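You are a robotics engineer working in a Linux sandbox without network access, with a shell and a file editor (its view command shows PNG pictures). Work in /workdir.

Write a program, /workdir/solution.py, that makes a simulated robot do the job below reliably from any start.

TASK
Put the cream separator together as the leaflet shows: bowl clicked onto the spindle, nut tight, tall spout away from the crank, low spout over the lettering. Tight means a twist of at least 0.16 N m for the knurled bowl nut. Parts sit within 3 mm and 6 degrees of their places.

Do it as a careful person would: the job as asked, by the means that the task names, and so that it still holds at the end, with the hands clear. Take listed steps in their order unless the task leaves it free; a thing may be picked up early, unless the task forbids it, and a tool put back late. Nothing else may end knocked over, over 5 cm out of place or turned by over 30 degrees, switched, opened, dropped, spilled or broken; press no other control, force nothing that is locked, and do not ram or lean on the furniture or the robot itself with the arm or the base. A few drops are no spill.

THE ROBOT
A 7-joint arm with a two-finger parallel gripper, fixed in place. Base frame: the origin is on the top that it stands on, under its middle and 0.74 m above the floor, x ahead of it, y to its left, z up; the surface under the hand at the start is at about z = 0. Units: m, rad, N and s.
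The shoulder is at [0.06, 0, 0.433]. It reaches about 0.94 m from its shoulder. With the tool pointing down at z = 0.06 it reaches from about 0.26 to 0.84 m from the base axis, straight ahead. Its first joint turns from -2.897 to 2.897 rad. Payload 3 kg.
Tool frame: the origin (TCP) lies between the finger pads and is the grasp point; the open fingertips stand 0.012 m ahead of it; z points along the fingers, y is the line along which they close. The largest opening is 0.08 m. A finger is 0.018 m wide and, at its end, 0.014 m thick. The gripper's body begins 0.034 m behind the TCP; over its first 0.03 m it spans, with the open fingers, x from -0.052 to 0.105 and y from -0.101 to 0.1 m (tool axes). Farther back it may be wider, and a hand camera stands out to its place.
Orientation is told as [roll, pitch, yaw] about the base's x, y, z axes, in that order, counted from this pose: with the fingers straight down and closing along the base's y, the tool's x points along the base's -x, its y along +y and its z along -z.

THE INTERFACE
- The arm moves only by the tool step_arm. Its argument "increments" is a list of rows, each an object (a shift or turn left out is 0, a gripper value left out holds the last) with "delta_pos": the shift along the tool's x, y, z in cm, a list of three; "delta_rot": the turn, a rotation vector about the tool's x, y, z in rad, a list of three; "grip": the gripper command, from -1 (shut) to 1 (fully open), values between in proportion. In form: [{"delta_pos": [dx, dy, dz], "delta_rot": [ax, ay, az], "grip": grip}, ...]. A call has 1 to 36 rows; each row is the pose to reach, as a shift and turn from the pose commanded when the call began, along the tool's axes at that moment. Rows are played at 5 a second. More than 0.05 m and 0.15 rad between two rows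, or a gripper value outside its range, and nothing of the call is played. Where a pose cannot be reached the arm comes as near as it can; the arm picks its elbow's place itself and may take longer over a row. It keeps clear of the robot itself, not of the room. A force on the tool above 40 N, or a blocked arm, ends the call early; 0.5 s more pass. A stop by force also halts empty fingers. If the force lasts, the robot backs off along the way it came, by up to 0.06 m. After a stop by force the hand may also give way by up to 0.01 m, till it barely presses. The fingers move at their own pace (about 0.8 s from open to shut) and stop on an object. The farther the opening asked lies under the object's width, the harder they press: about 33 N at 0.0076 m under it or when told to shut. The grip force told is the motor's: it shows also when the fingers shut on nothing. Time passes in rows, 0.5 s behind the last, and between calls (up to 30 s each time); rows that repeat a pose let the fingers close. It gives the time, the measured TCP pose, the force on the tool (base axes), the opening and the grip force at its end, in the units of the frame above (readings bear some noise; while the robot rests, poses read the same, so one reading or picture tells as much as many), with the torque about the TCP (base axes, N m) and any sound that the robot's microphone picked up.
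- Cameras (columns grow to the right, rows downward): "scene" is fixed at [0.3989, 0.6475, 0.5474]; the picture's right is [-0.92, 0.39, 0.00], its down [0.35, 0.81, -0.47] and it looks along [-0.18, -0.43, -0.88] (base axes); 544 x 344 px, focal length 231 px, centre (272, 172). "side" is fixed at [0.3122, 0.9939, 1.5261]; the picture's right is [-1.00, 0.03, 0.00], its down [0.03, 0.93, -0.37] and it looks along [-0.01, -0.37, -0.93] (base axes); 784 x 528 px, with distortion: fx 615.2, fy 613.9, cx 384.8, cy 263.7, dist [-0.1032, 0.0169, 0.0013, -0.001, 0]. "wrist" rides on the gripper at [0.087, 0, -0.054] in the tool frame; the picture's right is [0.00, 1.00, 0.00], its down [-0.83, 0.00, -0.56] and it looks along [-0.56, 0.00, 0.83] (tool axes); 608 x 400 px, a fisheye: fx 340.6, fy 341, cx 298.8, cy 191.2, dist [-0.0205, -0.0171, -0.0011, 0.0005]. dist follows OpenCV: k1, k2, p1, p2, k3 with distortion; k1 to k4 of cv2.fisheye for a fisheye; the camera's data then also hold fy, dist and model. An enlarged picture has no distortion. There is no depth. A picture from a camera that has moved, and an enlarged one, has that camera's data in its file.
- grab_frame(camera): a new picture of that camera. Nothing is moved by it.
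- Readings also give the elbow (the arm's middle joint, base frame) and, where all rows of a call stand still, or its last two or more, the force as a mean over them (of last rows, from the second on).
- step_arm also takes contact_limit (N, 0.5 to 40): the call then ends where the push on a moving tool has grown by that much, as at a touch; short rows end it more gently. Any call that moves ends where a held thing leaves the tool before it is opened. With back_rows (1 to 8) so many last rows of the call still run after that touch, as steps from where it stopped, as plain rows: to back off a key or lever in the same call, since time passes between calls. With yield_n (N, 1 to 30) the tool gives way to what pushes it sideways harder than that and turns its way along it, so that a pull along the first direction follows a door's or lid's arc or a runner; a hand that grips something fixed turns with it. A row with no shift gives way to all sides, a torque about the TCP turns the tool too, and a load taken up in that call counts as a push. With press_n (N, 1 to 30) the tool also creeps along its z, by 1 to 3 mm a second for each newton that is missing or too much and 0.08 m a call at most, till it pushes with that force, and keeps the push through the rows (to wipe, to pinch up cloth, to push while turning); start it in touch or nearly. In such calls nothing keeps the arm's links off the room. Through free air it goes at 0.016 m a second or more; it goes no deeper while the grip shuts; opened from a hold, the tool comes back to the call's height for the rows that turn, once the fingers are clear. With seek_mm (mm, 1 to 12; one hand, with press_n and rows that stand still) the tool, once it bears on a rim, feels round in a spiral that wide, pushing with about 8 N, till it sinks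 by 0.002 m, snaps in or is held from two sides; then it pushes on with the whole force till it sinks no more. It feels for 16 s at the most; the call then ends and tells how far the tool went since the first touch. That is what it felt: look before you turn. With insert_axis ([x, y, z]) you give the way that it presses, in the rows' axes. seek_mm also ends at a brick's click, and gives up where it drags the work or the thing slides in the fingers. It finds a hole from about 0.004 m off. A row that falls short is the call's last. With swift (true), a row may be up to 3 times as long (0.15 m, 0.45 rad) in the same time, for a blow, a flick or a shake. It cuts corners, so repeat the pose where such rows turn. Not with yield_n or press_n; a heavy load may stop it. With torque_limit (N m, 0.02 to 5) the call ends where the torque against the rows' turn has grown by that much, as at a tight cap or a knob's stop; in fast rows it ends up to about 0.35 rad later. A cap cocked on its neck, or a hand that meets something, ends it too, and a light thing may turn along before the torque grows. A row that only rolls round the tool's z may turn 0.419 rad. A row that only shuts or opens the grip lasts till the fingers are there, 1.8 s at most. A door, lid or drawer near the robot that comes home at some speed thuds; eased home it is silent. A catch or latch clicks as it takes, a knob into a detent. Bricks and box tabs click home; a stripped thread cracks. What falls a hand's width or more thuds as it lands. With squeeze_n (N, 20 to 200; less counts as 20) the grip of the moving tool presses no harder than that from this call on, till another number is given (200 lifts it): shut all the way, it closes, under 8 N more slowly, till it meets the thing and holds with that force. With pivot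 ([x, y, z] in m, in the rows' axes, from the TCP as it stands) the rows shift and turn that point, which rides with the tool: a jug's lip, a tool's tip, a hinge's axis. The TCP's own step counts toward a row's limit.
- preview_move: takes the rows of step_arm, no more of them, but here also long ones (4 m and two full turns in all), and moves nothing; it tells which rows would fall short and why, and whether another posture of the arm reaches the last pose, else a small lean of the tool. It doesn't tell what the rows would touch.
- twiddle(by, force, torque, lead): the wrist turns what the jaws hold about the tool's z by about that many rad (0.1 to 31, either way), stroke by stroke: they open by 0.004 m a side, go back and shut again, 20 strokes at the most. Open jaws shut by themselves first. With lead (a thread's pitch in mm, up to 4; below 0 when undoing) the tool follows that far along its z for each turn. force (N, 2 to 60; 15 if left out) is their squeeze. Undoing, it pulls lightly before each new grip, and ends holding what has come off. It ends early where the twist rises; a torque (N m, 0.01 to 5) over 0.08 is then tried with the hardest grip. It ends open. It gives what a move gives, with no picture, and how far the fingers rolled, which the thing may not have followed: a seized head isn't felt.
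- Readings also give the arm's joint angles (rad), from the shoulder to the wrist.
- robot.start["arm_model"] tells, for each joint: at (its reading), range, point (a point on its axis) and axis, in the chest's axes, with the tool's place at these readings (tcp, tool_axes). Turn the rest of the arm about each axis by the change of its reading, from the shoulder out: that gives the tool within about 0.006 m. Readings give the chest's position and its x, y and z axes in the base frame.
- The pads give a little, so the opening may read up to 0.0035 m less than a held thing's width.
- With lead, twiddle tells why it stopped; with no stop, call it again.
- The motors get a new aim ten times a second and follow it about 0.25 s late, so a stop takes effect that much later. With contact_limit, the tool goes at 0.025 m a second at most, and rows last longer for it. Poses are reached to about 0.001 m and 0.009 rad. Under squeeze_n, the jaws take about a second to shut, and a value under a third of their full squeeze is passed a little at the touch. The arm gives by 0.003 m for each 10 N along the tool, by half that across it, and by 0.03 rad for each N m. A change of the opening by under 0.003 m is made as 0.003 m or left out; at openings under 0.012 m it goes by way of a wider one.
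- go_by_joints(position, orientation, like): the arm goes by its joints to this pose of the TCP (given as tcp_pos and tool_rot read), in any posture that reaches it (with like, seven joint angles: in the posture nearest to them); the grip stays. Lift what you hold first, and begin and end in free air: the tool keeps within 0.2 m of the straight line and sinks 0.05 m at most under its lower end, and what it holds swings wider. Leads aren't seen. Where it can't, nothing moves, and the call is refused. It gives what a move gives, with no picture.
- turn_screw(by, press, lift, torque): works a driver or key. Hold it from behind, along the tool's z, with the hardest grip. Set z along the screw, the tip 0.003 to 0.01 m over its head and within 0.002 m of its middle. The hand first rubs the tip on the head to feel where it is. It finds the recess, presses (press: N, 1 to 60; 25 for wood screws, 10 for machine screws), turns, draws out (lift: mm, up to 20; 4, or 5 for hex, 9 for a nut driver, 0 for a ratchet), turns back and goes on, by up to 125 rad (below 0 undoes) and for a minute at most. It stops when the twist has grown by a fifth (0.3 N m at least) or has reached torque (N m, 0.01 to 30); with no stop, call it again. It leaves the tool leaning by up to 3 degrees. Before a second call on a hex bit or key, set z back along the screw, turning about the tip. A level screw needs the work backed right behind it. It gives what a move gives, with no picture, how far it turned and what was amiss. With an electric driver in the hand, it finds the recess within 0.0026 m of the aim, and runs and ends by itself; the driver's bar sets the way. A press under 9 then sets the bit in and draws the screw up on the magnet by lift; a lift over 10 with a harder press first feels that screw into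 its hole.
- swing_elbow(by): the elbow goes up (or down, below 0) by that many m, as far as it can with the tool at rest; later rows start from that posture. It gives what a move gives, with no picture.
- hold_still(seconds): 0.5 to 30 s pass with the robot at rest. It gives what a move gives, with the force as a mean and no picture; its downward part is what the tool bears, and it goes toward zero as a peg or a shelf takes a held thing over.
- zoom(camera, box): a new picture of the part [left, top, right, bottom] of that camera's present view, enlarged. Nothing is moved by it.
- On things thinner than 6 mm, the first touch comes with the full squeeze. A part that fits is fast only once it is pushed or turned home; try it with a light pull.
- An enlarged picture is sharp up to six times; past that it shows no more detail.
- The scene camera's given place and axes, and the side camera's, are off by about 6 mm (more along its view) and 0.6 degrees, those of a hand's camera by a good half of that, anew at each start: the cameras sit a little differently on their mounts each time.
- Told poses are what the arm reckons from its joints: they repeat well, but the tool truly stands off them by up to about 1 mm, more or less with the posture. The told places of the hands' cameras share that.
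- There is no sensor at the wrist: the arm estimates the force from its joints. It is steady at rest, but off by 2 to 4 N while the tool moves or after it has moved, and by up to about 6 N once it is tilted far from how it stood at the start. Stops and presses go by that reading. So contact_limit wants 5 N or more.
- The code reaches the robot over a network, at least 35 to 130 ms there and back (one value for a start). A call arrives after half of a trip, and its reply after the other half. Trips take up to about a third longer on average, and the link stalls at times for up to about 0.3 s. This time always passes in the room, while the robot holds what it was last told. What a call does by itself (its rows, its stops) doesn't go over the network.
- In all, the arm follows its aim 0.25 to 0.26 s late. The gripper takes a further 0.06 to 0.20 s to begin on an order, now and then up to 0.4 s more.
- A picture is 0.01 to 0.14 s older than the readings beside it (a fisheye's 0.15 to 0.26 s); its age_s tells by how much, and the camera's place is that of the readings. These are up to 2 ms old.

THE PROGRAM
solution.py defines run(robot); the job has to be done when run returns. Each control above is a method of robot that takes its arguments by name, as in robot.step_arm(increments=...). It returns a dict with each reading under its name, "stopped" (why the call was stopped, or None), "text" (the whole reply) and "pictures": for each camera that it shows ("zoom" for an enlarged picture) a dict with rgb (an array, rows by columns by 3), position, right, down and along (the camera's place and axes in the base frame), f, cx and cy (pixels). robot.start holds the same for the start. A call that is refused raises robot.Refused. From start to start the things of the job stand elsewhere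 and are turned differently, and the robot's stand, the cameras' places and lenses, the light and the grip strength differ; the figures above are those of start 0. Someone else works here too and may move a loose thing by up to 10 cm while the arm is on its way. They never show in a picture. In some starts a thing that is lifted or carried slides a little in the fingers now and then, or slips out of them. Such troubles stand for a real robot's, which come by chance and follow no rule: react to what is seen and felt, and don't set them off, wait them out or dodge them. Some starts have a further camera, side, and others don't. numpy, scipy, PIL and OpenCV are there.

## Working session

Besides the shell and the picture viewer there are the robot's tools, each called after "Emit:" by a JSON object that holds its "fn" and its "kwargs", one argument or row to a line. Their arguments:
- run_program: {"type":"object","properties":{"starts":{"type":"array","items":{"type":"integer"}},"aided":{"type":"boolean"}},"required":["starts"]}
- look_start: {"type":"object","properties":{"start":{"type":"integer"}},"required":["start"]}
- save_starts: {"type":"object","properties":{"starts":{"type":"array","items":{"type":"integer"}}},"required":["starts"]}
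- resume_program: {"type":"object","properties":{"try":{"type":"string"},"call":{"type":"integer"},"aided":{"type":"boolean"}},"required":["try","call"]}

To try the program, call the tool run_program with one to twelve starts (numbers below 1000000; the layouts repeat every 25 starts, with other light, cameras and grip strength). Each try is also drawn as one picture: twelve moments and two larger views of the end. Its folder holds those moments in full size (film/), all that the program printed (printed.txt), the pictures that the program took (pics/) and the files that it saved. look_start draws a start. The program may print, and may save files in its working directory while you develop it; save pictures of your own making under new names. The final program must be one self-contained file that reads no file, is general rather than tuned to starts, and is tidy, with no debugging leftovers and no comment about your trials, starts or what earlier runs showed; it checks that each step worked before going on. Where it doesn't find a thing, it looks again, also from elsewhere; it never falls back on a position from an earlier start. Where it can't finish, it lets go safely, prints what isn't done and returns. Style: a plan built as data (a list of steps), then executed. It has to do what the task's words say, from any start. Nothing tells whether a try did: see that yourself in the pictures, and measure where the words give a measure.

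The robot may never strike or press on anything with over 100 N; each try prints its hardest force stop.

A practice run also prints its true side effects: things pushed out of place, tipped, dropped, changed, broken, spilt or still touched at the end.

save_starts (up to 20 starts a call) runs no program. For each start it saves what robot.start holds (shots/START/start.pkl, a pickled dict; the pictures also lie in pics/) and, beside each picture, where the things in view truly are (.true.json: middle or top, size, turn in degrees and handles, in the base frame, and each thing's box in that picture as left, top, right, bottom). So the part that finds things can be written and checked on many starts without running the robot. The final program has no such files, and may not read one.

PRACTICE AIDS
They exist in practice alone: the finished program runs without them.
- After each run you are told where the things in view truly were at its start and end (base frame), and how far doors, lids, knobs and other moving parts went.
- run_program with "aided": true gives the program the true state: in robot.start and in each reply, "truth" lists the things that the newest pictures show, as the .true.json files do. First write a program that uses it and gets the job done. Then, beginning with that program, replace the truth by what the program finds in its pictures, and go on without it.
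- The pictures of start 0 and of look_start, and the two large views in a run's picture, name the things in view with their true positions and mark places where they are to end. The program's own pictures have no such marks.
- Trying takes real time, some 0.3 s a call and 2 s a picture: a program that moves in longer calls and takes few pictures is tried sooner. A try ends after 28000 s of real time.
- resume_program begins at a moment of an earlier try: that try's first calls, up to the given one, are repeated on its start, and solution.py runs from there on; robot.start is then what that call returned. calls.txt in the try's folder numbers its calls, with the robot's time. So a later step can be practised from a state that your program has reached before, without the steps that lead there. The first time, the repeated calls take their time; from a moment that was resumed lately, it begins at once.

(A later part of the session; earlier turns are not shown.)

```bash
cd /workdir; ls runs | tail -3; awk '/^== 9 /{p=1} p' runs/013_start4/printed.txt | cut -c1-330 | head -120
```

```text
011_start4
012_start4
013_start4
== 9 hood after call 204 real 147s
  grasp (1.1s): cost 1.6 lean 0 tool tilt 1
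    #205 step1  t339.6 p[1.6 0.8 275.7] F[-0.3 0.6 -0.2] g47.5/0 
    #206 step8  t341.8 p[-135.2 93.3 156.6] F[1.2 -0.5 0.5] g47.5/0 
  inspect@207: HOOD [-133.4 93.8 0.6] tilt 0.1 yaw -7 s0.89 err [0.7 -0.6 0.2] true tilt 0 moved [1.6 1.9 -3.3]
    #208 step2  t343.2 p[-133.7 93.8 133.8] F[2.1 1.2 0.8] g47.5/0 
    #209 step1 {'contact_limit': 8} t344.7 p[-133.5 94.0 110.4] F[2.4 0.7 1.1] g47.5/0 
    #210 step1  t346.7 p[-133.4 93.6 111.3] F[0.8 1.2 0.4] g29.4/41 stops so far: 1, the hardest at 40 N stopped in row 1: the force on the tool passed its limit at 40 N (the readings are from after the stop); the commanded pose is now the measured one
    #211 step3  t347.9 p[-133.0 94.1 151.1] F[1.8 1.1 -1.5] g29.4/41 stops so far: 1, the hardest at 40 N
  in_hand@212: HOOD [-133.4 94.5 40.6] tilt 0.2 yaw -3 s0.83 err [0.2 -0.3 0.2] true tilt 0 moved [-0.7 -0.1 -0.7]
    #213 step12  t351.5 p[0.7 1.4 358.4] F[0.9 0.4 0.9] g29.4/40 stops so far: 1, the hardest at 40 N
  in_hand@214: HOOD [0.2 1.2 247.9] tilt 0.3 yaw 32 s0.79 err [-0.3 -0.6 -0.5] true tilt 0 moved [-0.2 0.0 -0.0]
    #215 step1  t352.7 p[0.7 1.3 339.0] F[0.7 1.7 -0.6] g29.4/41 stops so far: 1, the hardest at 40 N
    #216 step4 {'contact_limit': 6} t358.6 p[2.1 0.6 212.9] F[1.5 1.3 -2.5] g29.4/41 stops so far: 2, the hardest at 40 N stopped in row 4: the force on the tool passed its limit at 40 N (the readings are from after the stop); the commanded pose is now the measured one
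    #217 step1  t359.6 p[2.1 0.6 212.8] F[1.4 1.5 -0.7] g38.3/0 stops so far: 2, the hardest at 40 N
    #218 step3  t360.7 p[2.6 1.0 267.9] F[0.5 2.5 -0.9] g38.3/0 stops so far: 2, the hardest at 40 N
    #219 step1  t362.1 p[2.6 1.0 267.7] F[0.6 2.1 -0.7] g70.3/0 stops so far: 2, the hardest at 40 N
  place@220: HOOD [0.6 0.5 102.3] tilt 0.1 yaw 29 s0.83 err [-0.4 -0.7 -0.2] true tilt 0 moved [0.7 -0.1 -0.2]
== 10 nut after call 220 real 221s
  grasp (0.2s): cost inf 
  grasp (0.1s): cost inf 
nut: there is no room for the hand round it
    #221 step1  t363.9 p[2.5 1.0 267.7] F[0.7 2.2 -0.7] g79.9/0 stops so far: 2, the hardest at 40 N
    #222 step18  t368.1 p[-389.6 -68.9 355.7] F[-1.2 2.1 -2.1] g79.9/0 stops so far: 2, the hardest at 40 N
    #223 step6  t369.8 p[-516.6 4.6 378.4] F[0.7 2.2 -0.5] g79.9/0 stops so far: 2, the hardest at 40 N
    #225 step12  t372.9 p[-314.0 -5.0 376.7] F[0.9 0.5 -0.2] g79.9/0 stops so far: 2, the hardest at 40 N
    #227 step12  t376.1 p[-100.5 -8.6 376.3] F[-0.3 0.9 -1.0] g79.9/0 stops so far: 2, the hardest at 40 N
    #229 step10  t378.8 p[113.5 -5.0 377.8] F[-1.5 0.5 -0.3] g79.9/0 stops so far: 2, the hardest at 40 N
    #231 step10  t381.5 p[291.8 28.9 382.9] F[0.0 0.1 -1.3] g79.9/0 stops so far: 2, the hardest at 40 N
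    #233 step11  t384.4 p[374.0 101.4 407.3] F[2.5 0.3 -0.9] g79.9/0 stops so far: 2, the hardest at 40 N
  survey (58.4s): 
     LEAFLET [424.4 212.0 -12.1] tilt 0.5 yaw 3 s0.71
     TANK [377.9 -16.8 -9.7] tilt 2.3 yaw -41 s0.75 err [3.5 -2.6 -10.1] true tilt 0
     CHAMBER [188.6 -2.1 -3.9] tilt 0.7 yaw -45 s0.86 err [0.1 -3.3 -4.7] true tilt 0
     LOW_SPOUT [-291.1 -49.5 -0.7] tilt 0.4 yaw 180 s0.78 err [-1.3 -1.6 -1.4] true tilt 0
     TALL_SPOUT [-307.5 80.6 -1.2] tilt 0.5 yaw 170 s0.76 err [-1.5 -0.6 -1.9] true tilt 0
     FLOAT [426.5 -189.6 -8.8] tilt 0.8 yaw -51 s0.62 err [6.1 -5.5 -9.6] true tilt 0
     HOLDER [209.3 90.8 -4.5] tilt 2.7 yaw -89 s0.68
     NUT [252.8 121.9 2.3] tilt 8.2 yaw -53 s0.85
     STOPPER [206.5 92.5 0.2] tilt 2.4 yaw -50 s0.47 err [-1.0 -1.8 -0.2] true tilt 0
  grasp (0.3s): cost inf 
  grasp (0.4s): cost inf 
nut: there is no room for the hand round it
    #235 step1  t409.6 p[373.9 101.1 407.1] F[2.8 0.1 -0.8] g79.9/0 stops so far: 2, the hardest at 40 N
    #236 step18  t414.0 p[-14.7 -165.1 400.7] F[-1.3 2.5 -1.0] g79.9/0 stops so far: 2, the hardest at 40 N
    #237 step18  t418.3 p[-496.7 -12.3 375.6] F[0.8 1.8 -0.3] g79.9/0 stops so far: 2, the hardest at 40 N
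    #238 step2  t419.2 p[-518.5 7.0 374.3] F[-0.2 2.5 -1.1] g79.9/0 stops so far: 2, the hardest at 40 N
    #239 step1  t420.0 p[-516.8 3.0 377.7] F[-1.0 2.4 -1.5] g79.9/0 stops so far: 2, the hardest at 40 N
    #241 step12  t423.1 p[-313.0 -4.3 375.0] F[1.3 1.2 -1.8] g79.9/0 stops so far: 2, the hardest at 40 N
    #243 step12  t426.1 p[-100.5 -8.6 376.4] F[1.4 1.1 -1.5] g79.9/0 stops so far: 2, the hardest at 40 N
    #245 step9  t428.6 p[113.7 -4.6 376.5] F[0.6 -0.1 -0.7] g79.9/0 stops so far: 2, the hardest at 40 N
    #247 step10  t431.3 p[291.0 29.2 383.5] F[-0.7 1.0 -1.1] g79.9/0 stops so far: 2, the hardest at 40 N
    #249 step11  t434.2 p[374.6 100.1 406.8] F[1.4 0.2 -1.2] g79.9/0 stops so far: 2, the hardest at 40 N
  survey (59.5s): 
     LEAFLET [424.4 212.0 -12.1] tilt 0.5 yaw 3 s0.71
     TANK [377.9 -16.8 -9.7] tilt 2.3 yaw -41 s0.75 err [3.5 -2.6 -10.1] true tilt 0
     CHAMBER [188.6 -2.1 -3.9] tilt 0.7 yaw -45 s0.86 err [0.1 -3.3 -4.7] true tilt 0
     LOW_SPOUT [-291.1 -49.5 -0.7] tilt 0.4 yaw 180 s0.78 err [-1.3 -1.6 -1.4] true tilt 0
     TALL_SPOUT [-307.5 80.6 -1.2] tilt 0.5 yaw 170 s0.76 err [-1.5 -0.6 -1.9] true tilt 0
     FLOAT [426.5 -189.6 -8.8] tilt 0.8 yaw -51 s0.62 err [6.1 -5.5 -9.6] true tilt 0
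     HOLDER [209.3 90.8 -4.5] tilt 2.7 yaw -89 s0.68
     STOPPER [206.5 92.5 0.2] tilt 2.4 yaw -50 s0.47 err [-1.0 -1.8 -0.2] true tilt 0
     NUT [252.9 121.4 2.0] tilt 7.4 yaw -46 s0.85
  grasp (0.3s): cost inf 
  grasp (0.4s): cost inf 
nut: there is no room for the hand round it
    #251 step1  t438.9 p[374.6 99.9 406.7] F[1.3 0.2 -1.3] g79.9/0 stops so far: 2, the hardest at 40 N
    #252 step18  t443.1 p[-57.9 -172.3 400.5] F[0.3 2.4 -1.5] g79.9/0 stops so far: 2, the hardest at 40 N
    #253 step17  t447.0 p[-517.1 4.3 379.2] F[1.1 1.6 0.1] g79.9/0 stops so far: 2, the hardest at 40 N
    #255 step12  t450.1 p[-314.0 -4.9 376.8] F[-1.6 2.5 -0.7] g79.9/0 stops so far: 2, the hardest at 40 N
    #257 step12  t453.2 p[-99.8 -8.3 377.5] F[0.0 1.6 -1.1] g79.9/0 stops so far: 2, the hardest at 40 N
    #259 step10  t455.9 p[113.7 -4.3 378.5] F[1.0 1.2 -1.2] g79.9/0 stops so far: 2, the hardest at 40 N
    #261 step10  t458.6 p[291.7 29.1 383.5] F[-1.8 1.3 -0.9] g79.9/0 stops so far: 2, the hardest at 40 N
    #263 step11  t461.5 p[374.2 100.4 407.1] F[1.3 2.0 0.9] g79.9/0 stops so far: 2, the hardest at 40 N
  survey (36.9s): 
     LEAFLET [424.4 212.0 -12.1] tilt 0.5 yaw 3 s0.71
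     TANK [377.9 -16.8 -9.7] tilt 2.3 yaw -41 s0.75 err [3.5 -2.6 -10.1] true tilt 0
     CHAMBER [188.6 -2.1 -3.9] tilt 0.7 yaw -45 s0.86 err [0.1 -3.3 -4.7] true tilt 0
     LOW_SPOUT [-291.1 -49.5 -0.7] tilt 0.4 yaw 180 s0.78 err [-1.3 -1.6 -1.4] true tilt 0
     TALL_SPOUT [-307.5 80.6 -1.2] tilt 0.5 yaw 170 s0.76 err [-1.5 -0.6 -1.9] true tilt 0
     FLOAT [426.5 -189.6 -8.8] tilt 0.8 yaw -51 s0.62 err [6.1 -5.5 -9.6] true tilt 0
     HOLDER [209.3 90.8 -4.5] tilt 2.7 yaw -89 s0.68
     STOPPER [206.5 92.5 0.2] tilt 2.4 yaw -50 s0.47 err [-1.0 -1.8 -0.2] true tilt 0
     NUT [252.3 121.8 2.0] tilt 7.4 yaw -45 s0.85
  grasp (0.3s): cost inf 
  grasp (0.3s): cost inf 
nut: there is no room for the hand round it
    #265 step1  t466.0 p[374.1 100.2 407.0] F[1.3 1.8 1.0] g79.9/0 stops so far: 2, the hardest at 40 N
    #266 step18  t470.2 p[-58.7 -171.0 397.9] F[1.3 3.0 0.6] g79.9/0 stops so far: 2, the hardest at 40 N
    #267 step17  t474.1 p[-517.7 5.7 374.9] F[0.6 2.8 1.0] g79.9/0 stops so far: 2, the hardest at 40 N
    #268 step1  t474.9 p[-517.1 2.6 377.6] F[0.1 3.3 1.1] g79.9/0 stops so far: 2, the hardest at 40 N
    #270 step12  t478.0 p[-313.3 -4.1 376.7] F[-0.3 1.6 -1.3] g79.9/0 stops so far: 2, the hardest at 40 N
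    #272 step12  t481.1 p[-100.2 -7.4 376.9] F[-1.1 0.7 -1.1] g79.9/0 stops so far: 2, the hardest at 40 N
    #274 step10  t483.8 p[113.4 -5.8 377.3] F[0.4 0.3 -0.9] g79.9/0 stops so far: 2, the hardest at 40 N
    #276 step10  t486.4 p[291.5 29.2 383.1] F[-0.7 0.2 -1.2] g79.9/0 stops so far: 2, the hardest at 40 N
    #278 step11  t489.3 p[374.1 99.7 407.2] F[1.4 2.8 -0.5] g79.9/0 stops so far: 2, the hardest at 40 N
  survey (38.3s): 
     LEAFLET [424.4 212.0 -12.1] tilt 0.5 yaw 3 s0.71
     TANK [377.9 -16.8 -9.7] tilt 2.3 yaw -41 s0.75 err [3.5 -2.6 -10.1] true tilt 0
     CHAMBER [188.6 -2.1 -3.9] tilt 0.7 yaw -45 s0.86 err [0.1 -3.3 -4.7] true tilt 0
     LOW_SPOUT [-291.1 -49.5 -0.7] tilt 0.4 yaw 180 s0.78 err [-1.3 -1.6 -1.4] true tilt 0
     TALL_SPOUT [-307.5 80.6 -1.2] tilt 0.5 yaw 170 s0.76 err [-1.5 -0.6 -1.9] true tilt 0
     FLOAT [426.5 -189.6 -8.8] tilt 0.8 yaw -51 s0.62 err [6.1 -5.5 -9.6] true tilt 0
     HOLDER [209.3 90.8 -4.5] tilt 2.7 yaw -89 s0.68
     STOPPER [206.5 92.5 0.2] tilt 2.4 yaw -50 s0.47 err [-1.0 -1.8 -0.2] true tilt 0
     NUT [253.3 121.2 1.6] tilt 6.0 yaw -50 s0.84
  grasp (0.4s): cost inf 
  grasp (0.5s): cost inf 
nut: there is no room for the hand round it
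    #280 step1  t494.3 p[374.1 99.7 407.2] F[1.4 2.7 -0.6] g79.9/0 stops so far: 2, the hardest at 40 N
    #281 step18  t499.2 p[-55.3 -174.3 401.2] F[1.2 1.0 0.3] g79.9/0 stops so far: 2, the hardest at 40 N
    #282 step17  t503.2 p[-515.0 -0.3 377.6] F[0.5 2.8 -0.9] g79.9/0 stops so far: 2, the hardest at 40 N
    #283 step1  t504.7 p[-518.2 2.8 377.6] F[-0.4 3.3 -0.5] g79.9/0 stops so far: 2, the hardest at 40 N
    #285 step12  t507.8 p[-314.0 -4.4 377.6] F[-0.9 2.2 -0.3] g79.9/0 stops so far: 2, the hardest at 40 N
    #287 step8  t510.1 p[-99.7 -8.6 377.7] F[-0.4 2.9 0.1] g79.9/0 stops so far: 2, the hardest at 40 N
    #289 step11  t513.0 p[113.1 -4.6 375.6] F[0.8 1.7 0.0] g79.9/0 stops so far: 2, the hardest at 40 N
    #291 step11  t515.9 p[291.0 28.9 383.3] F[-0.3 1.4 -1.0] g79.9/0 stops so far: 2, the hardest at 40 N
    #293 step12  t519.0 p[374.9 100.4 406.8] F[0.5 0.9 0.7] g79.9/0 stops so far: 2, the hardest at 40 N
  survey (38.6s): 
     LEAFLET [424.4 212.0 -12.1] tilt 0.5 yaw 3 s0.71
```

```bash
cd /workdir && wc -l src/*.py dev/*.py && cat mk.sh && cat dev/hooks.py
```

```text
  106 src/a_geom.py
  272 src/b_shapes.py
  116 src/c_cam.py
  140 src/d_find.py
   54 src/e_kin.py
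   83 src/f_arm.py
  137 src/g_scene.py
   52 src/h_plan.py
  141 src/i_grasp.py
  274 src/j_job.py
   32 dev/base0.py
   29 dev/cam0.py
   20 dev/e1.py
   36 dev/e2.py
   27 dev/e3.py
   27 dev/e4.py
   26 dev/e5.py
   10 dev/e6.py
   95 dev/hooks.py
   49 dev/lib.py
  117 dev/meas.py
 1843 total
#!/bin/bash
# mk.sh STOP [RUN STEP] : dev build; prints the call number to resume at
cd /workdir; (cat src/*.py dev/hooks.py; echo "STOP=$1"; if [ -n "$2" ]; then echo "RESUME=('$2',$3)"; else echo "RESUME=None"; fi; [ -n "$HACK" ] && cat $HACK) > solution.py
python3 -c "import ast;ast.parse(open('solution.py').read())"
[ -n "$2" ] && grep "^== $3 " runs/$2/printed.txt; true


# ======== development hooks (never part of the final file)
import pickle, time, os, traceback
np.set_printoptions(precision=3, suppress=True, linewidth=200)
NAME = {v: k for k, v in list(globals().items()) if isinstance(v, Shape)}
TRUE = {'copper distributor':DISTRIBUTOR,'skimming disc':DISC,'brass top disc':TOP_DISC,'bowl hood':HOOD,'tall milk spout':TALL_SPOUT,'low cream spout':LOW_SPOUT,'float chamber':CHAMBER,'copper float':FLOAT,'milk tank':TANK,'tank stopper':STOPPER,'bowl bottom':BOWL}
LOG = dict(calls=0, views=[], truth=None, t0=time.time(), job=None)
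def f1(v): return '[' + ' '.join(f'{x:.1f}' for x in v) + ']'
def desc(t):
    if t is None: return 'None'
    F = LOG['job'].scene.mat.pose if LOG['job'].scene else Pose()
    s = f"{NAME.get(t.shape)} {f1(F.inverse(t.pose.p)*1000)} tilt {math.degrees(t.pose.tilt):.1f} yaw {math.degrees(wrap(t.pose.yaw-F.yaw)):.0f} s{t.score:.2f}"
    c = t.pose(t.shape.middle + [0.029 if t.shape in (TALL_SPOUT, LOW_SPOUT) else 0, 0, 0])
    xs = [x for x in LOG['truth'] or [] if TRUE.get(x['name']) is t.shape]
    if xs:
        x = min(xs, key=lambda x: norm(c - x['centre'])); s += f" err {f1((c - x['centre'])*1000)} true tilt {x['tilt']}"
    return s
class Proxy:
    def __init__(s, robot): s.r = robot; s.start = robot.start; s.Refused = robot.Refused
    def __getattr__(s, name):
        def call(**kw):
            LOG['calls'] += 1
            r = getattr(s.r, name)(**kw)
            if r.get('truth') is not None: LOG['truth'] = r['truth']
            if name not in ('zoom', 'grab_frame', 'preview_move'):
                F = LOG['job'].scene.mat.pose if LOG['job'] and LOG['job'].scene else Pose()
                opt = {k: v for k, v in kw.items() if k not in ('increments', 'position', 'orientation', 'like')}
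                extra = [l for l in r['text'].split('\n') if l.split(':')[0] not in ('mean force','mean moment','clock','tcp_pos','tool_rot','force','moment','finger_gap','finger_force','joint angles','elbow','chest position','chest axes',"joints allow a turn about the tool's z of")]
                print(f"    #{LOG['calls']} {name[:4]}{len(kw.get('increments', ''))} {opt or ''} t{r['clock']} p{f1(F.inverse(r['tcp_pos'])*1000)} F{f1(r['force'])} g{r['finger_gap']*1000:.1f}/{r['finger_force']:.0f} {' '.join(extra).replace('the force on the tool changed by as much as was asked','touch').split('; the commanded pose now')[0]}")
            return r
        return call
_vi = View.__init__
def _init(self, picture, corr, grip):
    _vi(self, picture, corr, grip); self.rgb = picture['rgb']; self.call = LOG['calls']
    small = {k: v for k, v in picture.items() if k != 'rgb'}; small['png'] = cv2.imencode('.png', picture['rgb'])[1]
    LOG['views'].append(dict(call=LOG['calls'], pic=small, corr=(corr.p, corr.R), tool=(grip.pose.p, grip.pose.R), gap=LOG['job'].arm.gap, truth=LOG['truth'])); self.rec = LOG['views'][-1]
View.__init__ = _init
def draw(v, t, others=()):
    im = (255*(v.rgb[..., ::-1]/255.)**0.8).astype(np.uint8).copy(); P, T = v.outline(t, others)
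    if len(P):
        for u, s in zip(v.pixels(P), v.agreement(P, v.normals(P, T), 0.35*MM)): cv2.circle(im, (int(u[0]*8), int(u[1]*8)), 9, (0,255,0) if s > 0.5 else (255,0,255), -1, cv2.LINE_AA, 3)
    cv2.putText(im, f"{v.call} {NAME.get(t.shape)} {t.score:.2f}", (4, 20), 0, 0.7, (0,255,255), 2)
    cv2.imwrite(f"o{v.call:03d}_{NAME.get(t.shape)}.jpg", im)
pk = lambda t: t and (NAME[t.shape], t.pose.p, t.pose.R, t.score)
up = lambda t: t and Thing(globals()[t[0]], Pose(t[1], t[2]), t[3])
_fit = fit
def fit(thing, views, doubt, others=()):
    t = _fit(thing, views, doubt, others); who = traceback.extract_stack(limit=2)[0].name
    if who not in ('search', 'take_stock', '<genexpr>', 'calibrate', '<lambda>'):
        print(f"  {who}@{views[-1].call}: {desc(t)} moved {f1((t.middle-thing.middle)*1000)}"); draw(views[-1], t, others)
        views[-1].rec.setdefault('fits', []).append(dict(who=who, prior=pk(thing), result=pk(t), doubt=doubt, others=[pk(o) for o in others]))
    return t
def traced(cls, name, show):
    old = getattr(cls, name)
    def new(self, *a, **k):
        t0 = time.time(); r = old(self, *a, **k); print(f"  {name} ({time.time()-t0:.1f}s): {show(self, r, *a)}"); return r
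    setattr(cls, name, new)
traced(Job, 'find_housing', lambda j, r: f"{j.scene.mat.pose.p} {j.scene.mat.pose.yaw:.3f} corr {f1(j.arm.correction.p*1000)} {f1(turn_of(j.arm.correction.R)*1000)}")
traced(Job, 'survey', lambda j, r, *a: '\n     ' + '\n     '.join(desc(t) for t in j.scene.fixtures[1:] + j.scene.loose))
traced(Job, 'look_round', lambda j, r, *a: ' | '.join(desc(t) for t in j.scene.loose if norm((t.middle-a[0])[:2]) < 0.16))
traced(Planner, 'grasp', lambda p, r, part, *a: f"cost {r[0]:.1f} " + (f"lean {math.degrees(angle_between(r[1].axis, -UP)):.0f} tool tilt {math.degrees(angle_between((part.pose@r[1]).axis, -UP)):.0f}" if r[1] else ''))
def state(j):
    s = j.scene
    return dict(calls=LOG['calls'], corr=(j.arm.correction.p, j.arm.correction.R), fixtures=[pk(t) for t in s.fixtures], stack=[pk(t) for t in s.stack], loose=[pk(t) for t in s.loose], mat=pk(s.mat), start=LOG['start'])
STATES = {}
_ji = Job.__init__
def _jinit(self, robot): LOG['job'] = self; _ji(self, robot)
Job.__init__ = _jinit
_fp = Job.fit_part
def _fit_part(self, step):
    k = PLAN.index(step); STATES[k] = state(self)
    print(f"== {k} {step.name} after call {LOG['calls']} real {time.time()-LOG['t0']:.0f}s")
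    if k >= STOP: raise SystemExit
    return _fp(self, step)
Job.fit_part = _fit_part
_run = run
def run(robot):
    robot = Proxy(robot); LOG['truth'] = robot.start.get('truth')
    try:
        if RESUME:
            S = pickle.load(open(f'/workdir/runs/{RESUME[0]}/states.pkl', 'rb'))[RESUME[1]]; now = robot.start
            robot.start = LOG['start'] = S['start']; job = Job(robot); LOG['calls'] = S['calls']
            job.arm.reading = now; job.arm.correction = Pose(*S['corr'])
            job.scene = s = Scene(up(S['mat'])); job.planner = Planner(job.kinematics, s)
            s.fixtures, s.stack, s.loose = ([up(t) for t in S[k]] for k in ('fixtures', 'stack', 'loose'))
            if 'hack' in globals(): hack(job)
            for step in PLAN[RESUME[1]:]: job.fit_part(step)
        else:
            LOG['start'] = {k: v for k, v in robot.start.items() if k != 'truth'}; _run(robot)
    except SystemExit: pass
    except Exception: print(traceback.format_exc()[-900:])
    finally:
        pickle.dump(STATES, open('states.pkl', 'wb')); pickle.dump(LOG['views'], open('views.pkl', 'wb'))
        print('-' * 2100 + f"done real {time.time()-LOG['t0']:.0f}s")
```

```bash
cd /workdir && cat src/j_job.py src/h_plan.py
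```

```text
# ---------------------------------------------------------------- doing it

class Job:
    def __init__(self, robot):
        self.arm = Arm(robot)
        self.kinematics = self.arm.kinematics
        self.scene = self.planner = None
        self.held = None                     # the part between the pads, placed in tool axes

    @property
    def carried(self):
        return self.held.at(self.arm.pose @ self.held.pose)

    @property
    def wanted(self):
        """The shapes that should be loose on the table."""
        return [step.shape for step in PLAN[len(self.scene.stack) - 1:]] + [HOLDER]

    # ----- getting about

    def glide(self, *goals, **options):
        """Moves the tool; says whether it was stopped, and notices a part that leaves the hand."""
        stopped = self.arm.glide(*goals, **options)
        if self.held and self.arm.gap < 0.6 * self.arm.closed_on:
            place, self.held = self.carried.middle, None
            self.look_round(place)
            raise Trouble("it slipped out of the fingers")
        return stopped

    def move(self, goal):
        """Up, across and down again, no higher than needed to pass everything."""
        arm, others = self.arm, self.scene.things()
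        start, joints = arm.pose, self.kinematics.solve(goal)
        if joints is None:
            raise Trouble("a pose is out of the arm's reach")
        load = [Thing(hand(round(arm.gap, 2)), Pose())] + ([self.held] if self.held else [])
        for height in np.arange(min(start.p[2], goal.p[2]), 0.65, 0.025):
            ends = [self.kinematics.solve(pose.shifted(UP * max(0, height - pose.p[2])), near)
                    for pose, near in ((start, arm.joints), (goal, joints))]
            if ends[0] is None or ends[1] is None:
                continue
            path = [self.kinematics.forward(q)[0] for q in np.linspace(*ends, 2 + int(abs(ends[1] - ends[0]).max() / 0.1))]
            swept = (thing.at(pose @ thing.pose) for pose in path for thing in load)
            if all(min(self.scene.height(thing.sketch), room(thing, others)) > 0.018 for thing in swept):
                break
        else:
            raise Trouble("no clear way for the hand")
        self.glide(*path, goal)
        if not self.settle(goal):
            self.glide(arm.pose.shifted(UP * max(0, 0.5 - arm.pose.p[2])))
            arm.travel(goal.shifted(UP * max(0, 0.5 - goal.p[2])))
            if self.glide(goal) or not self.settle(goal):
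                raise Trouble("the arm falls short of a pose")

    def settle(self, goal):
        """Takes up what is left between the tool and the goal; says whether it got there."""
        for _ in range(3):
            miss = norm(goal.p - self.arm.pose.p) + 0.1 * norm(turn_of(goal.R @ self.arm.pose.R.T))
            if miss < 0.0035 or miss > 0.03:
                break
            self.glide(goal)
        return miss < 0.005

    def rise(self, by):
        self.glide(self.arm.pose.shifted(UP * by))

    # ----- looking

    def over(self, point, height):
        """The tool pose for looking down on the table round the point."""
        slant = math.atan2(max(0.03, norm(point[:2]) - 0.52), height)
        return self.arm.aimed(point, height / math.cos(slant), self.kinematics.azimuth(point), 0.47 - slant, 0.47)

    def view_over(self, point, half=None, height=0.52):
        self.move(self.over(point, height))
        return self.arm.look(point, half) if half else self.arm.look()

    def find_housing(self):
        """Finds the housing, and from several sides of it the true seat of the camera."""
        arm, first = self.arm, self.kinematics.azimuth(self.arm.pose.p)
        arm.set_gap(0.08)
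        for azimuth in first + np.array([0, -0.5, 0.5, -1, 1]):
            arm.travel(self.over(0.5 * heading(azimuth), 0.6))
            housing = housing_in(arm.look())
            if housing and housing.score > 0.55:
                break
        else:
            raise Trouble("the housing is not to be seen")
        views = []
        for distance, yaw, tilt, off in ((0.34, -1.5, 0.55, 0.45), (0.35, -1.2, 0, 0.6), (0.31, 0, 0.3, 0.3), (0.48, 0.3, 0, 0.35),
                                         (0.35, 1.5, 0, 0.6), (0.33, 1.5, 0.55, 0.7), (0.32, 3.1, -0.1, 0.4)):
            pose = arm.aimed(housing.middle, distance, self.kinematics.azimuth(housing.middle) + yaw, tilt, off)
            if self.kinematics.solve(pose) is not None:
                arm.travel(pose)
                views.append(arm.look(housing.cloud, 0.015))
        doubt = spread(0.006, 0.005, 0.015, 0.03)
        housing = max((housing.at(upright(housing.pose.p, housing.pose.yaw + yaw)) for yaw in circle(4)),
                      key=lambda turned: sum(fit(turned, [view], doubt).score for view in views[::2]))
        arm.correction, housing = calibrate(housing, views)
        self.scene = Scene(housing)
        self.planner = Planner(self.kinematics, self.scene)

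    def find_leaflet(self):
        frame = self.scene.mat.pose
        self.arm.travel(self.over(frame([0.36, 0.26, 0.05]), 0.5))
        view = self.arm.look()
        spots = self.scene.spots(frame([0.38, 0.22, 0]), 0.2, 0.12, 0.006) * [1, 1, 0]
        guesses = distinct(scan(LEAFLET, 0, frame.yaw + np.arange(-0.5, 0.5, 0.04), view, spots, 0.004), 5)
        self.scene.fixtures.append(max((fit(guess, [view], spread(0.006, 0.003, 0.01, 0.04)) for guess in guesses),
                                       key=lambda thing: thing.score))

    def survey(self, stations=(0.44, 0.22, 0, -0.22, -0.44), height=0.52):
        """Looks along the whole table for the loose parts."""
        frame = self.scene.mat.pose
        self.arm.set_gap(0.08)
        views = [self.view_over(frame([x, 0.02, 0]), 0.27, height) for x in stations]
        self.scene.take_stock(self.wanted, views, self.scene.spots(frame([0, 0.04, 0]), 0.62, 0.28))

    def look_round(self, point):
        """Looks for what has moved near the point."""
        self.rise(0.03)
        self.arm.set_gap(0.08)
        view = self.view_over(point * [1, 1, 0], 0.2, 0.46)
        self.scene.take_stock(self.wanted, [view], self.scene.spots(point, 0.16, 0.16))

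    def inspect(self, thing):
        """The thing as seen from where the hand is now; None where too little of it is in view."""
        others, view = self.scene.things(thing), self.arm.look(thing.sketch, 0.015)
        if len(view.outline(thing, others)[0]) > 40:
            seen = fit(thing, [view], spread(0.004, 0.003, 0.06, 0.05), others)
            spin = (seen.pose.inverse @ thing.pose).yaw if thing.shape.round else 0
            return seen.at(seen.pose @ upright([0, 0, 0], spin))

    def in_hand(self):
        """Measures how the part sits between the pads; gives the view."""
        tool, part = self.arm.pose, self.carried
        view = self.arm.look(part.sketch, 0.02)
        slips = [np.r_[size * axis, 0, 0, 0] for size, axis in zip((0.002, 0.0005, 0.002), tool.R.T)]
        twists = [size * np.r_[np.cross(axis, part.middle - tool.p), axis] for size, axis in zip((0.02, 0.08, 0.03), tool.R.T)]
        seen = fit(part, [view], np.array(slips + twists), self.scene.stack)
        self.held = seen.at(tool.inverse @ seen.pose)
        return view

    # ----- taking a part

    def choose(self, step):
        """A part for the step, and the tool's pose on it for the seat or else for setting it down better."""
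        scene, planner = self.scene, self.planner
        if not scene.loose_like(step.shape):
            self.survey(np.linspace(-0.5, 0.5, 6), 0.46)
        for part in sorted(scene.loose_like(step.shape), key=lambda thing: -thing.score):
            part = scene.update(part, squared_up(part))
            hold = planner.grasp(part, step.grip, self.berth(step))[1] or planner.grasp(part, step.grip, planner.parking(part))[1]
            if hold:
                return part, hold
        missing = not scene.loose_like(step.shape)
        scene.loose = [thing for thing in scene.loose if thing.shape is not step.shape]
        raise Trouble("it is not to be seen" if missing else "there is no room for the hand round it")

    def pick(self, step):
        arm, scene, grip = self.arm, self.scene, step.grip
        part, hold = self.choose(step)
        tool = part.pose @ hold
        arm.set_gap(grip.opening)
        self.move(tool.shifted(UP * (part.cloud[:, 2].max() + 0.045 - tool.p[2])))
        near = [thing for thing in scene.loose if thing is not part
                and min(room(Thing(hand(grip.opening), tool), [thing], COLUMN[:5]), room(part, [thing]) + 0.008) < 0.015]
        for thing in near + [part]:
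            seen = self.inspect(thing)
            if seen and seen.score > 0.4:
                seen = scene.update(thing, seen)
            elif thing is part or seen and seen.score < 0.2:
                scene.loose.remove(thing)
                self.look_round(thing.middle)
                raise Trouble("things are not where they were")
        part, tool = seen, seen.pose @ hold
        if self.planner.pick_cost(part, grip, hold, np.inf) == np.inf:
            raise Trouble("from close by there is less room for the hand")
        self.glide(tool.shifted(arm.pose.p * UP - tool.p * UP), tool.shifted(UP * 0.022))
        if self.glide(tool, contact_limit=8) and norm(arm.pose.p - tool.p) > 0.0025:
            self.look_round(part.middle)
            raise Trouble("the fingers met something on the way down")
        shift = self.planner.way_out(part, Thing(hand(grip.width * MM), tool))
        held = part.at(arm.pose.inverse @ part.pose)
        arm.close()
        if not -0.004 < arm.gap - grip.width * MM < 0.003 or arm.gap < MM:
            arm.set_gap(grip.opening)
            self.look_round(part.middle)
            raise Trouble("the fingers did not close on it as they should")
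        scene.loose.remove(part)
        self.held = held
        if shift.any():
            self.glide(arm.pose.shifted(UP * 0.002), arm.pose.shifted(UP * 0.002 + shift), pace=0.005)
        self.glide(arm.pose.shifted(UP * 0.04), pace=0.014)
        self.in_hand()

    # ----- setting a part down

    def seat(self, step):
        housing = self.scene.stack[0].pose
        base = next(thing for thing in self.scene.stack if thing.shape is step.onto).pose
        mouth = base(UP * (housing.p[2] + step.entry * MM - base.p[2]))
        return upright([*mouth[:2], housing.p[2] + step.seat * MM], housing.yaw + math.radians(step.yaw or 0))

    def berth(self, step):
        poses = [self.seat(step) @ upright([0, 0, 0], yaw) for yaw in (circle(12) if step.yaw is None else [0])]
        return Berth(poses, step.slide * MM, 0.1 if step.finish == "tighten" else STEEPEST + 0.1)

    def bring(self, pose, **options):
        """Moves the held part to the pose."""
        return self.glide(pose @ self.held.pose.inverse, **options)

    def let_go(self, grip):
        part, self.held = self.carried, None
        self.arm.set_gap(grip.release)
        self.glide(self.arm.pose.shifted(UP * 0.055), pace=0.02)
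        self.arm.set_gap(0.07)
        return part

    def park(self, grip):
        """Sets the held part down on a free stretch of the mat."""
        goal = self.planner.place(self.held, grip, self.held.pose.inverse, self.planner.parking(self.carried))[1]
        if goal is None:
            raise Trouble("no way to set it down")
        self.move(goal.shifted(UP * 0.025) @ self.held.pose.inverse)
        self.in_hand()
        self.bring(goal.shifted(-UP * 0.004), contact_limit=6)
        self.scene.loose.append(self.let_go(grip))

    def place(self, step):
        """Sets the held part on its seat; says whether the hand's hold allowed that."""
        arm, scene = self.arm, self.scene
        seat = self.seat(step)
        goal = self.planner.place(self.held, step.grip, self.held.pose.inverse, self.berth(step))[1]
        if goal is None:
            return False
        above = goal.shifted(UP * (seat.p[2] + (step.entry - step.seat + 6) * MM - goal.p[2]))
        self.move(above.shifted(UP * 0.02) @ self.held.pose.inverse)
        self.in_hand()
        self.bring(above)
        sliding = goal.p[2] > seat.p[2] + MM
        self.bring(goal.shifted(-UP * (0 if sliding else 0.004)), contact_limit=6)
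        if step.finish == "click":
            self.glide(arm.pose.shifted(-UP * 0.014), contact_limit=30)
        if step.finish == "tighten":
            for _ in range(3):
                arm.do("twiddle", by=25, force=20, torque=0.25, lead=2)
        part = self.let_go(step.grip).at(goal.shifted(seat.p - goal.p))
        view = arm.look(part.sketch, 0.02)
        scene.stack.append(fit(part, [view], spread(0.001, 0.004, 0.01, 0.03), scene.stack))
        return True

    def fit_part(self, step):
        for _ in range(6):
            try:
                if not self.held:
                    self.pick(step)
                if self.place(step):
                    return
                self.park(step.grip)
            except Trouble as trouble:
                print(f"{step.name}: {trouble}")
        raise Trouble("it would not go on")


def run(robot):
    job = Job(robot)
    job.find_housing()
    job.find_leaflet()
    job.survey()
    for step in PLAN:
        job.fit_part(step)


# ---------------------------------------------------------------- the plan

@dataclass(frozen=True)
class Grip:
    """Where the pads bear on a part, in mm: at `height` on its axis, or on a wall `out` from it."""
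    height: float
    width: float
    depths: tuple = (0,)     # how far ahead of the TCP that place may lie
    lean: float = 0.0        # the most that the fingers may lean from the part's axis, in degrees
    out: float = 0.0
    play: float = 8.0        # room left for each pad on the way in

    @property
    def opening(self):
        return min(80, self.width + 2 * self.play) * MM

    @property
    def release(self):
        return (self.width + 6) * MM


@dataclass(frozen=True)
class Step:
    """One picture of the leaflet: a part, what it is centred on, and its foot's height (mm) above the mat."""
    name: str
    shape: Shape
    grip: Grip
    onto: Shape
    seat: float
    entry: float             # its foot's height where it first meets the others
    slide: float = 0.0       # how far above its seat it may be let go
    yaw: float = None        # degrees from the crank, for a spout
    finish: str = None


COLLAR = Grip(20.5, 26, (8.3,), lean=15)
PLAN = [
    Step("bowl bottom", BOWL, Grip(92, 15.8, (0,), lean=60, play=10), HOUSING, 96.5, 125, finish="click"),
    Step("distributor", DISTRIBUTOR, Grip(19, 26, (7,), lean=15), BOWL, 102.5, 222.5, slide=75),
    *(Step(f"disc {k + 1}", DISC, COLLAR, BOWL, 112.2 + 10 * k, 222.5, slide=70) for k in range(6)),
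    Step("top disc", TOP_DISC, COLLAR, BOWL, 172.2, 222.5, slide=30),
    Step("hood", HOOD, Grip(102.8, 32, (7.3, 3), lean=45), BOWL, 102.5, 222.5, slide=10),
    Step("nut", NUT, Grip(8, 31, (6, 2), lean=45), BOWL, 210.3, 222.5, finish="tighten"),
    Step("tall spout", TALL_SPOUT, Grip(80, 4, (5,), lean=15, out=47.9), HOUSING, 120, 226, yaw=180),
    Step("low spout", LOW_SPOUT, Grip(33, 4, (4,), lean=15, out=47.9), TALL_SPOUT, 202.5, 226, yaw=-90),
    Step("float chamber", CHAMBER, Grip(29, 58, (3,), lean=15), LOW_SPOUT, 236.5, 244),
    Step("float", FLOAT, Grip(19, 12, (6,), lean=15), CHAMBER, 247, 276, slide=8),
    Step("tank", TANK, Grip(60, 4, (4,), lean=15, out=62.5), CHAMBER, 270, 276),
    Step("stopper", STOPPER, Grip(70, 22, (2, 6, 9), lean=60, play=6), TANK, 282, 296, slide=8),
]
```

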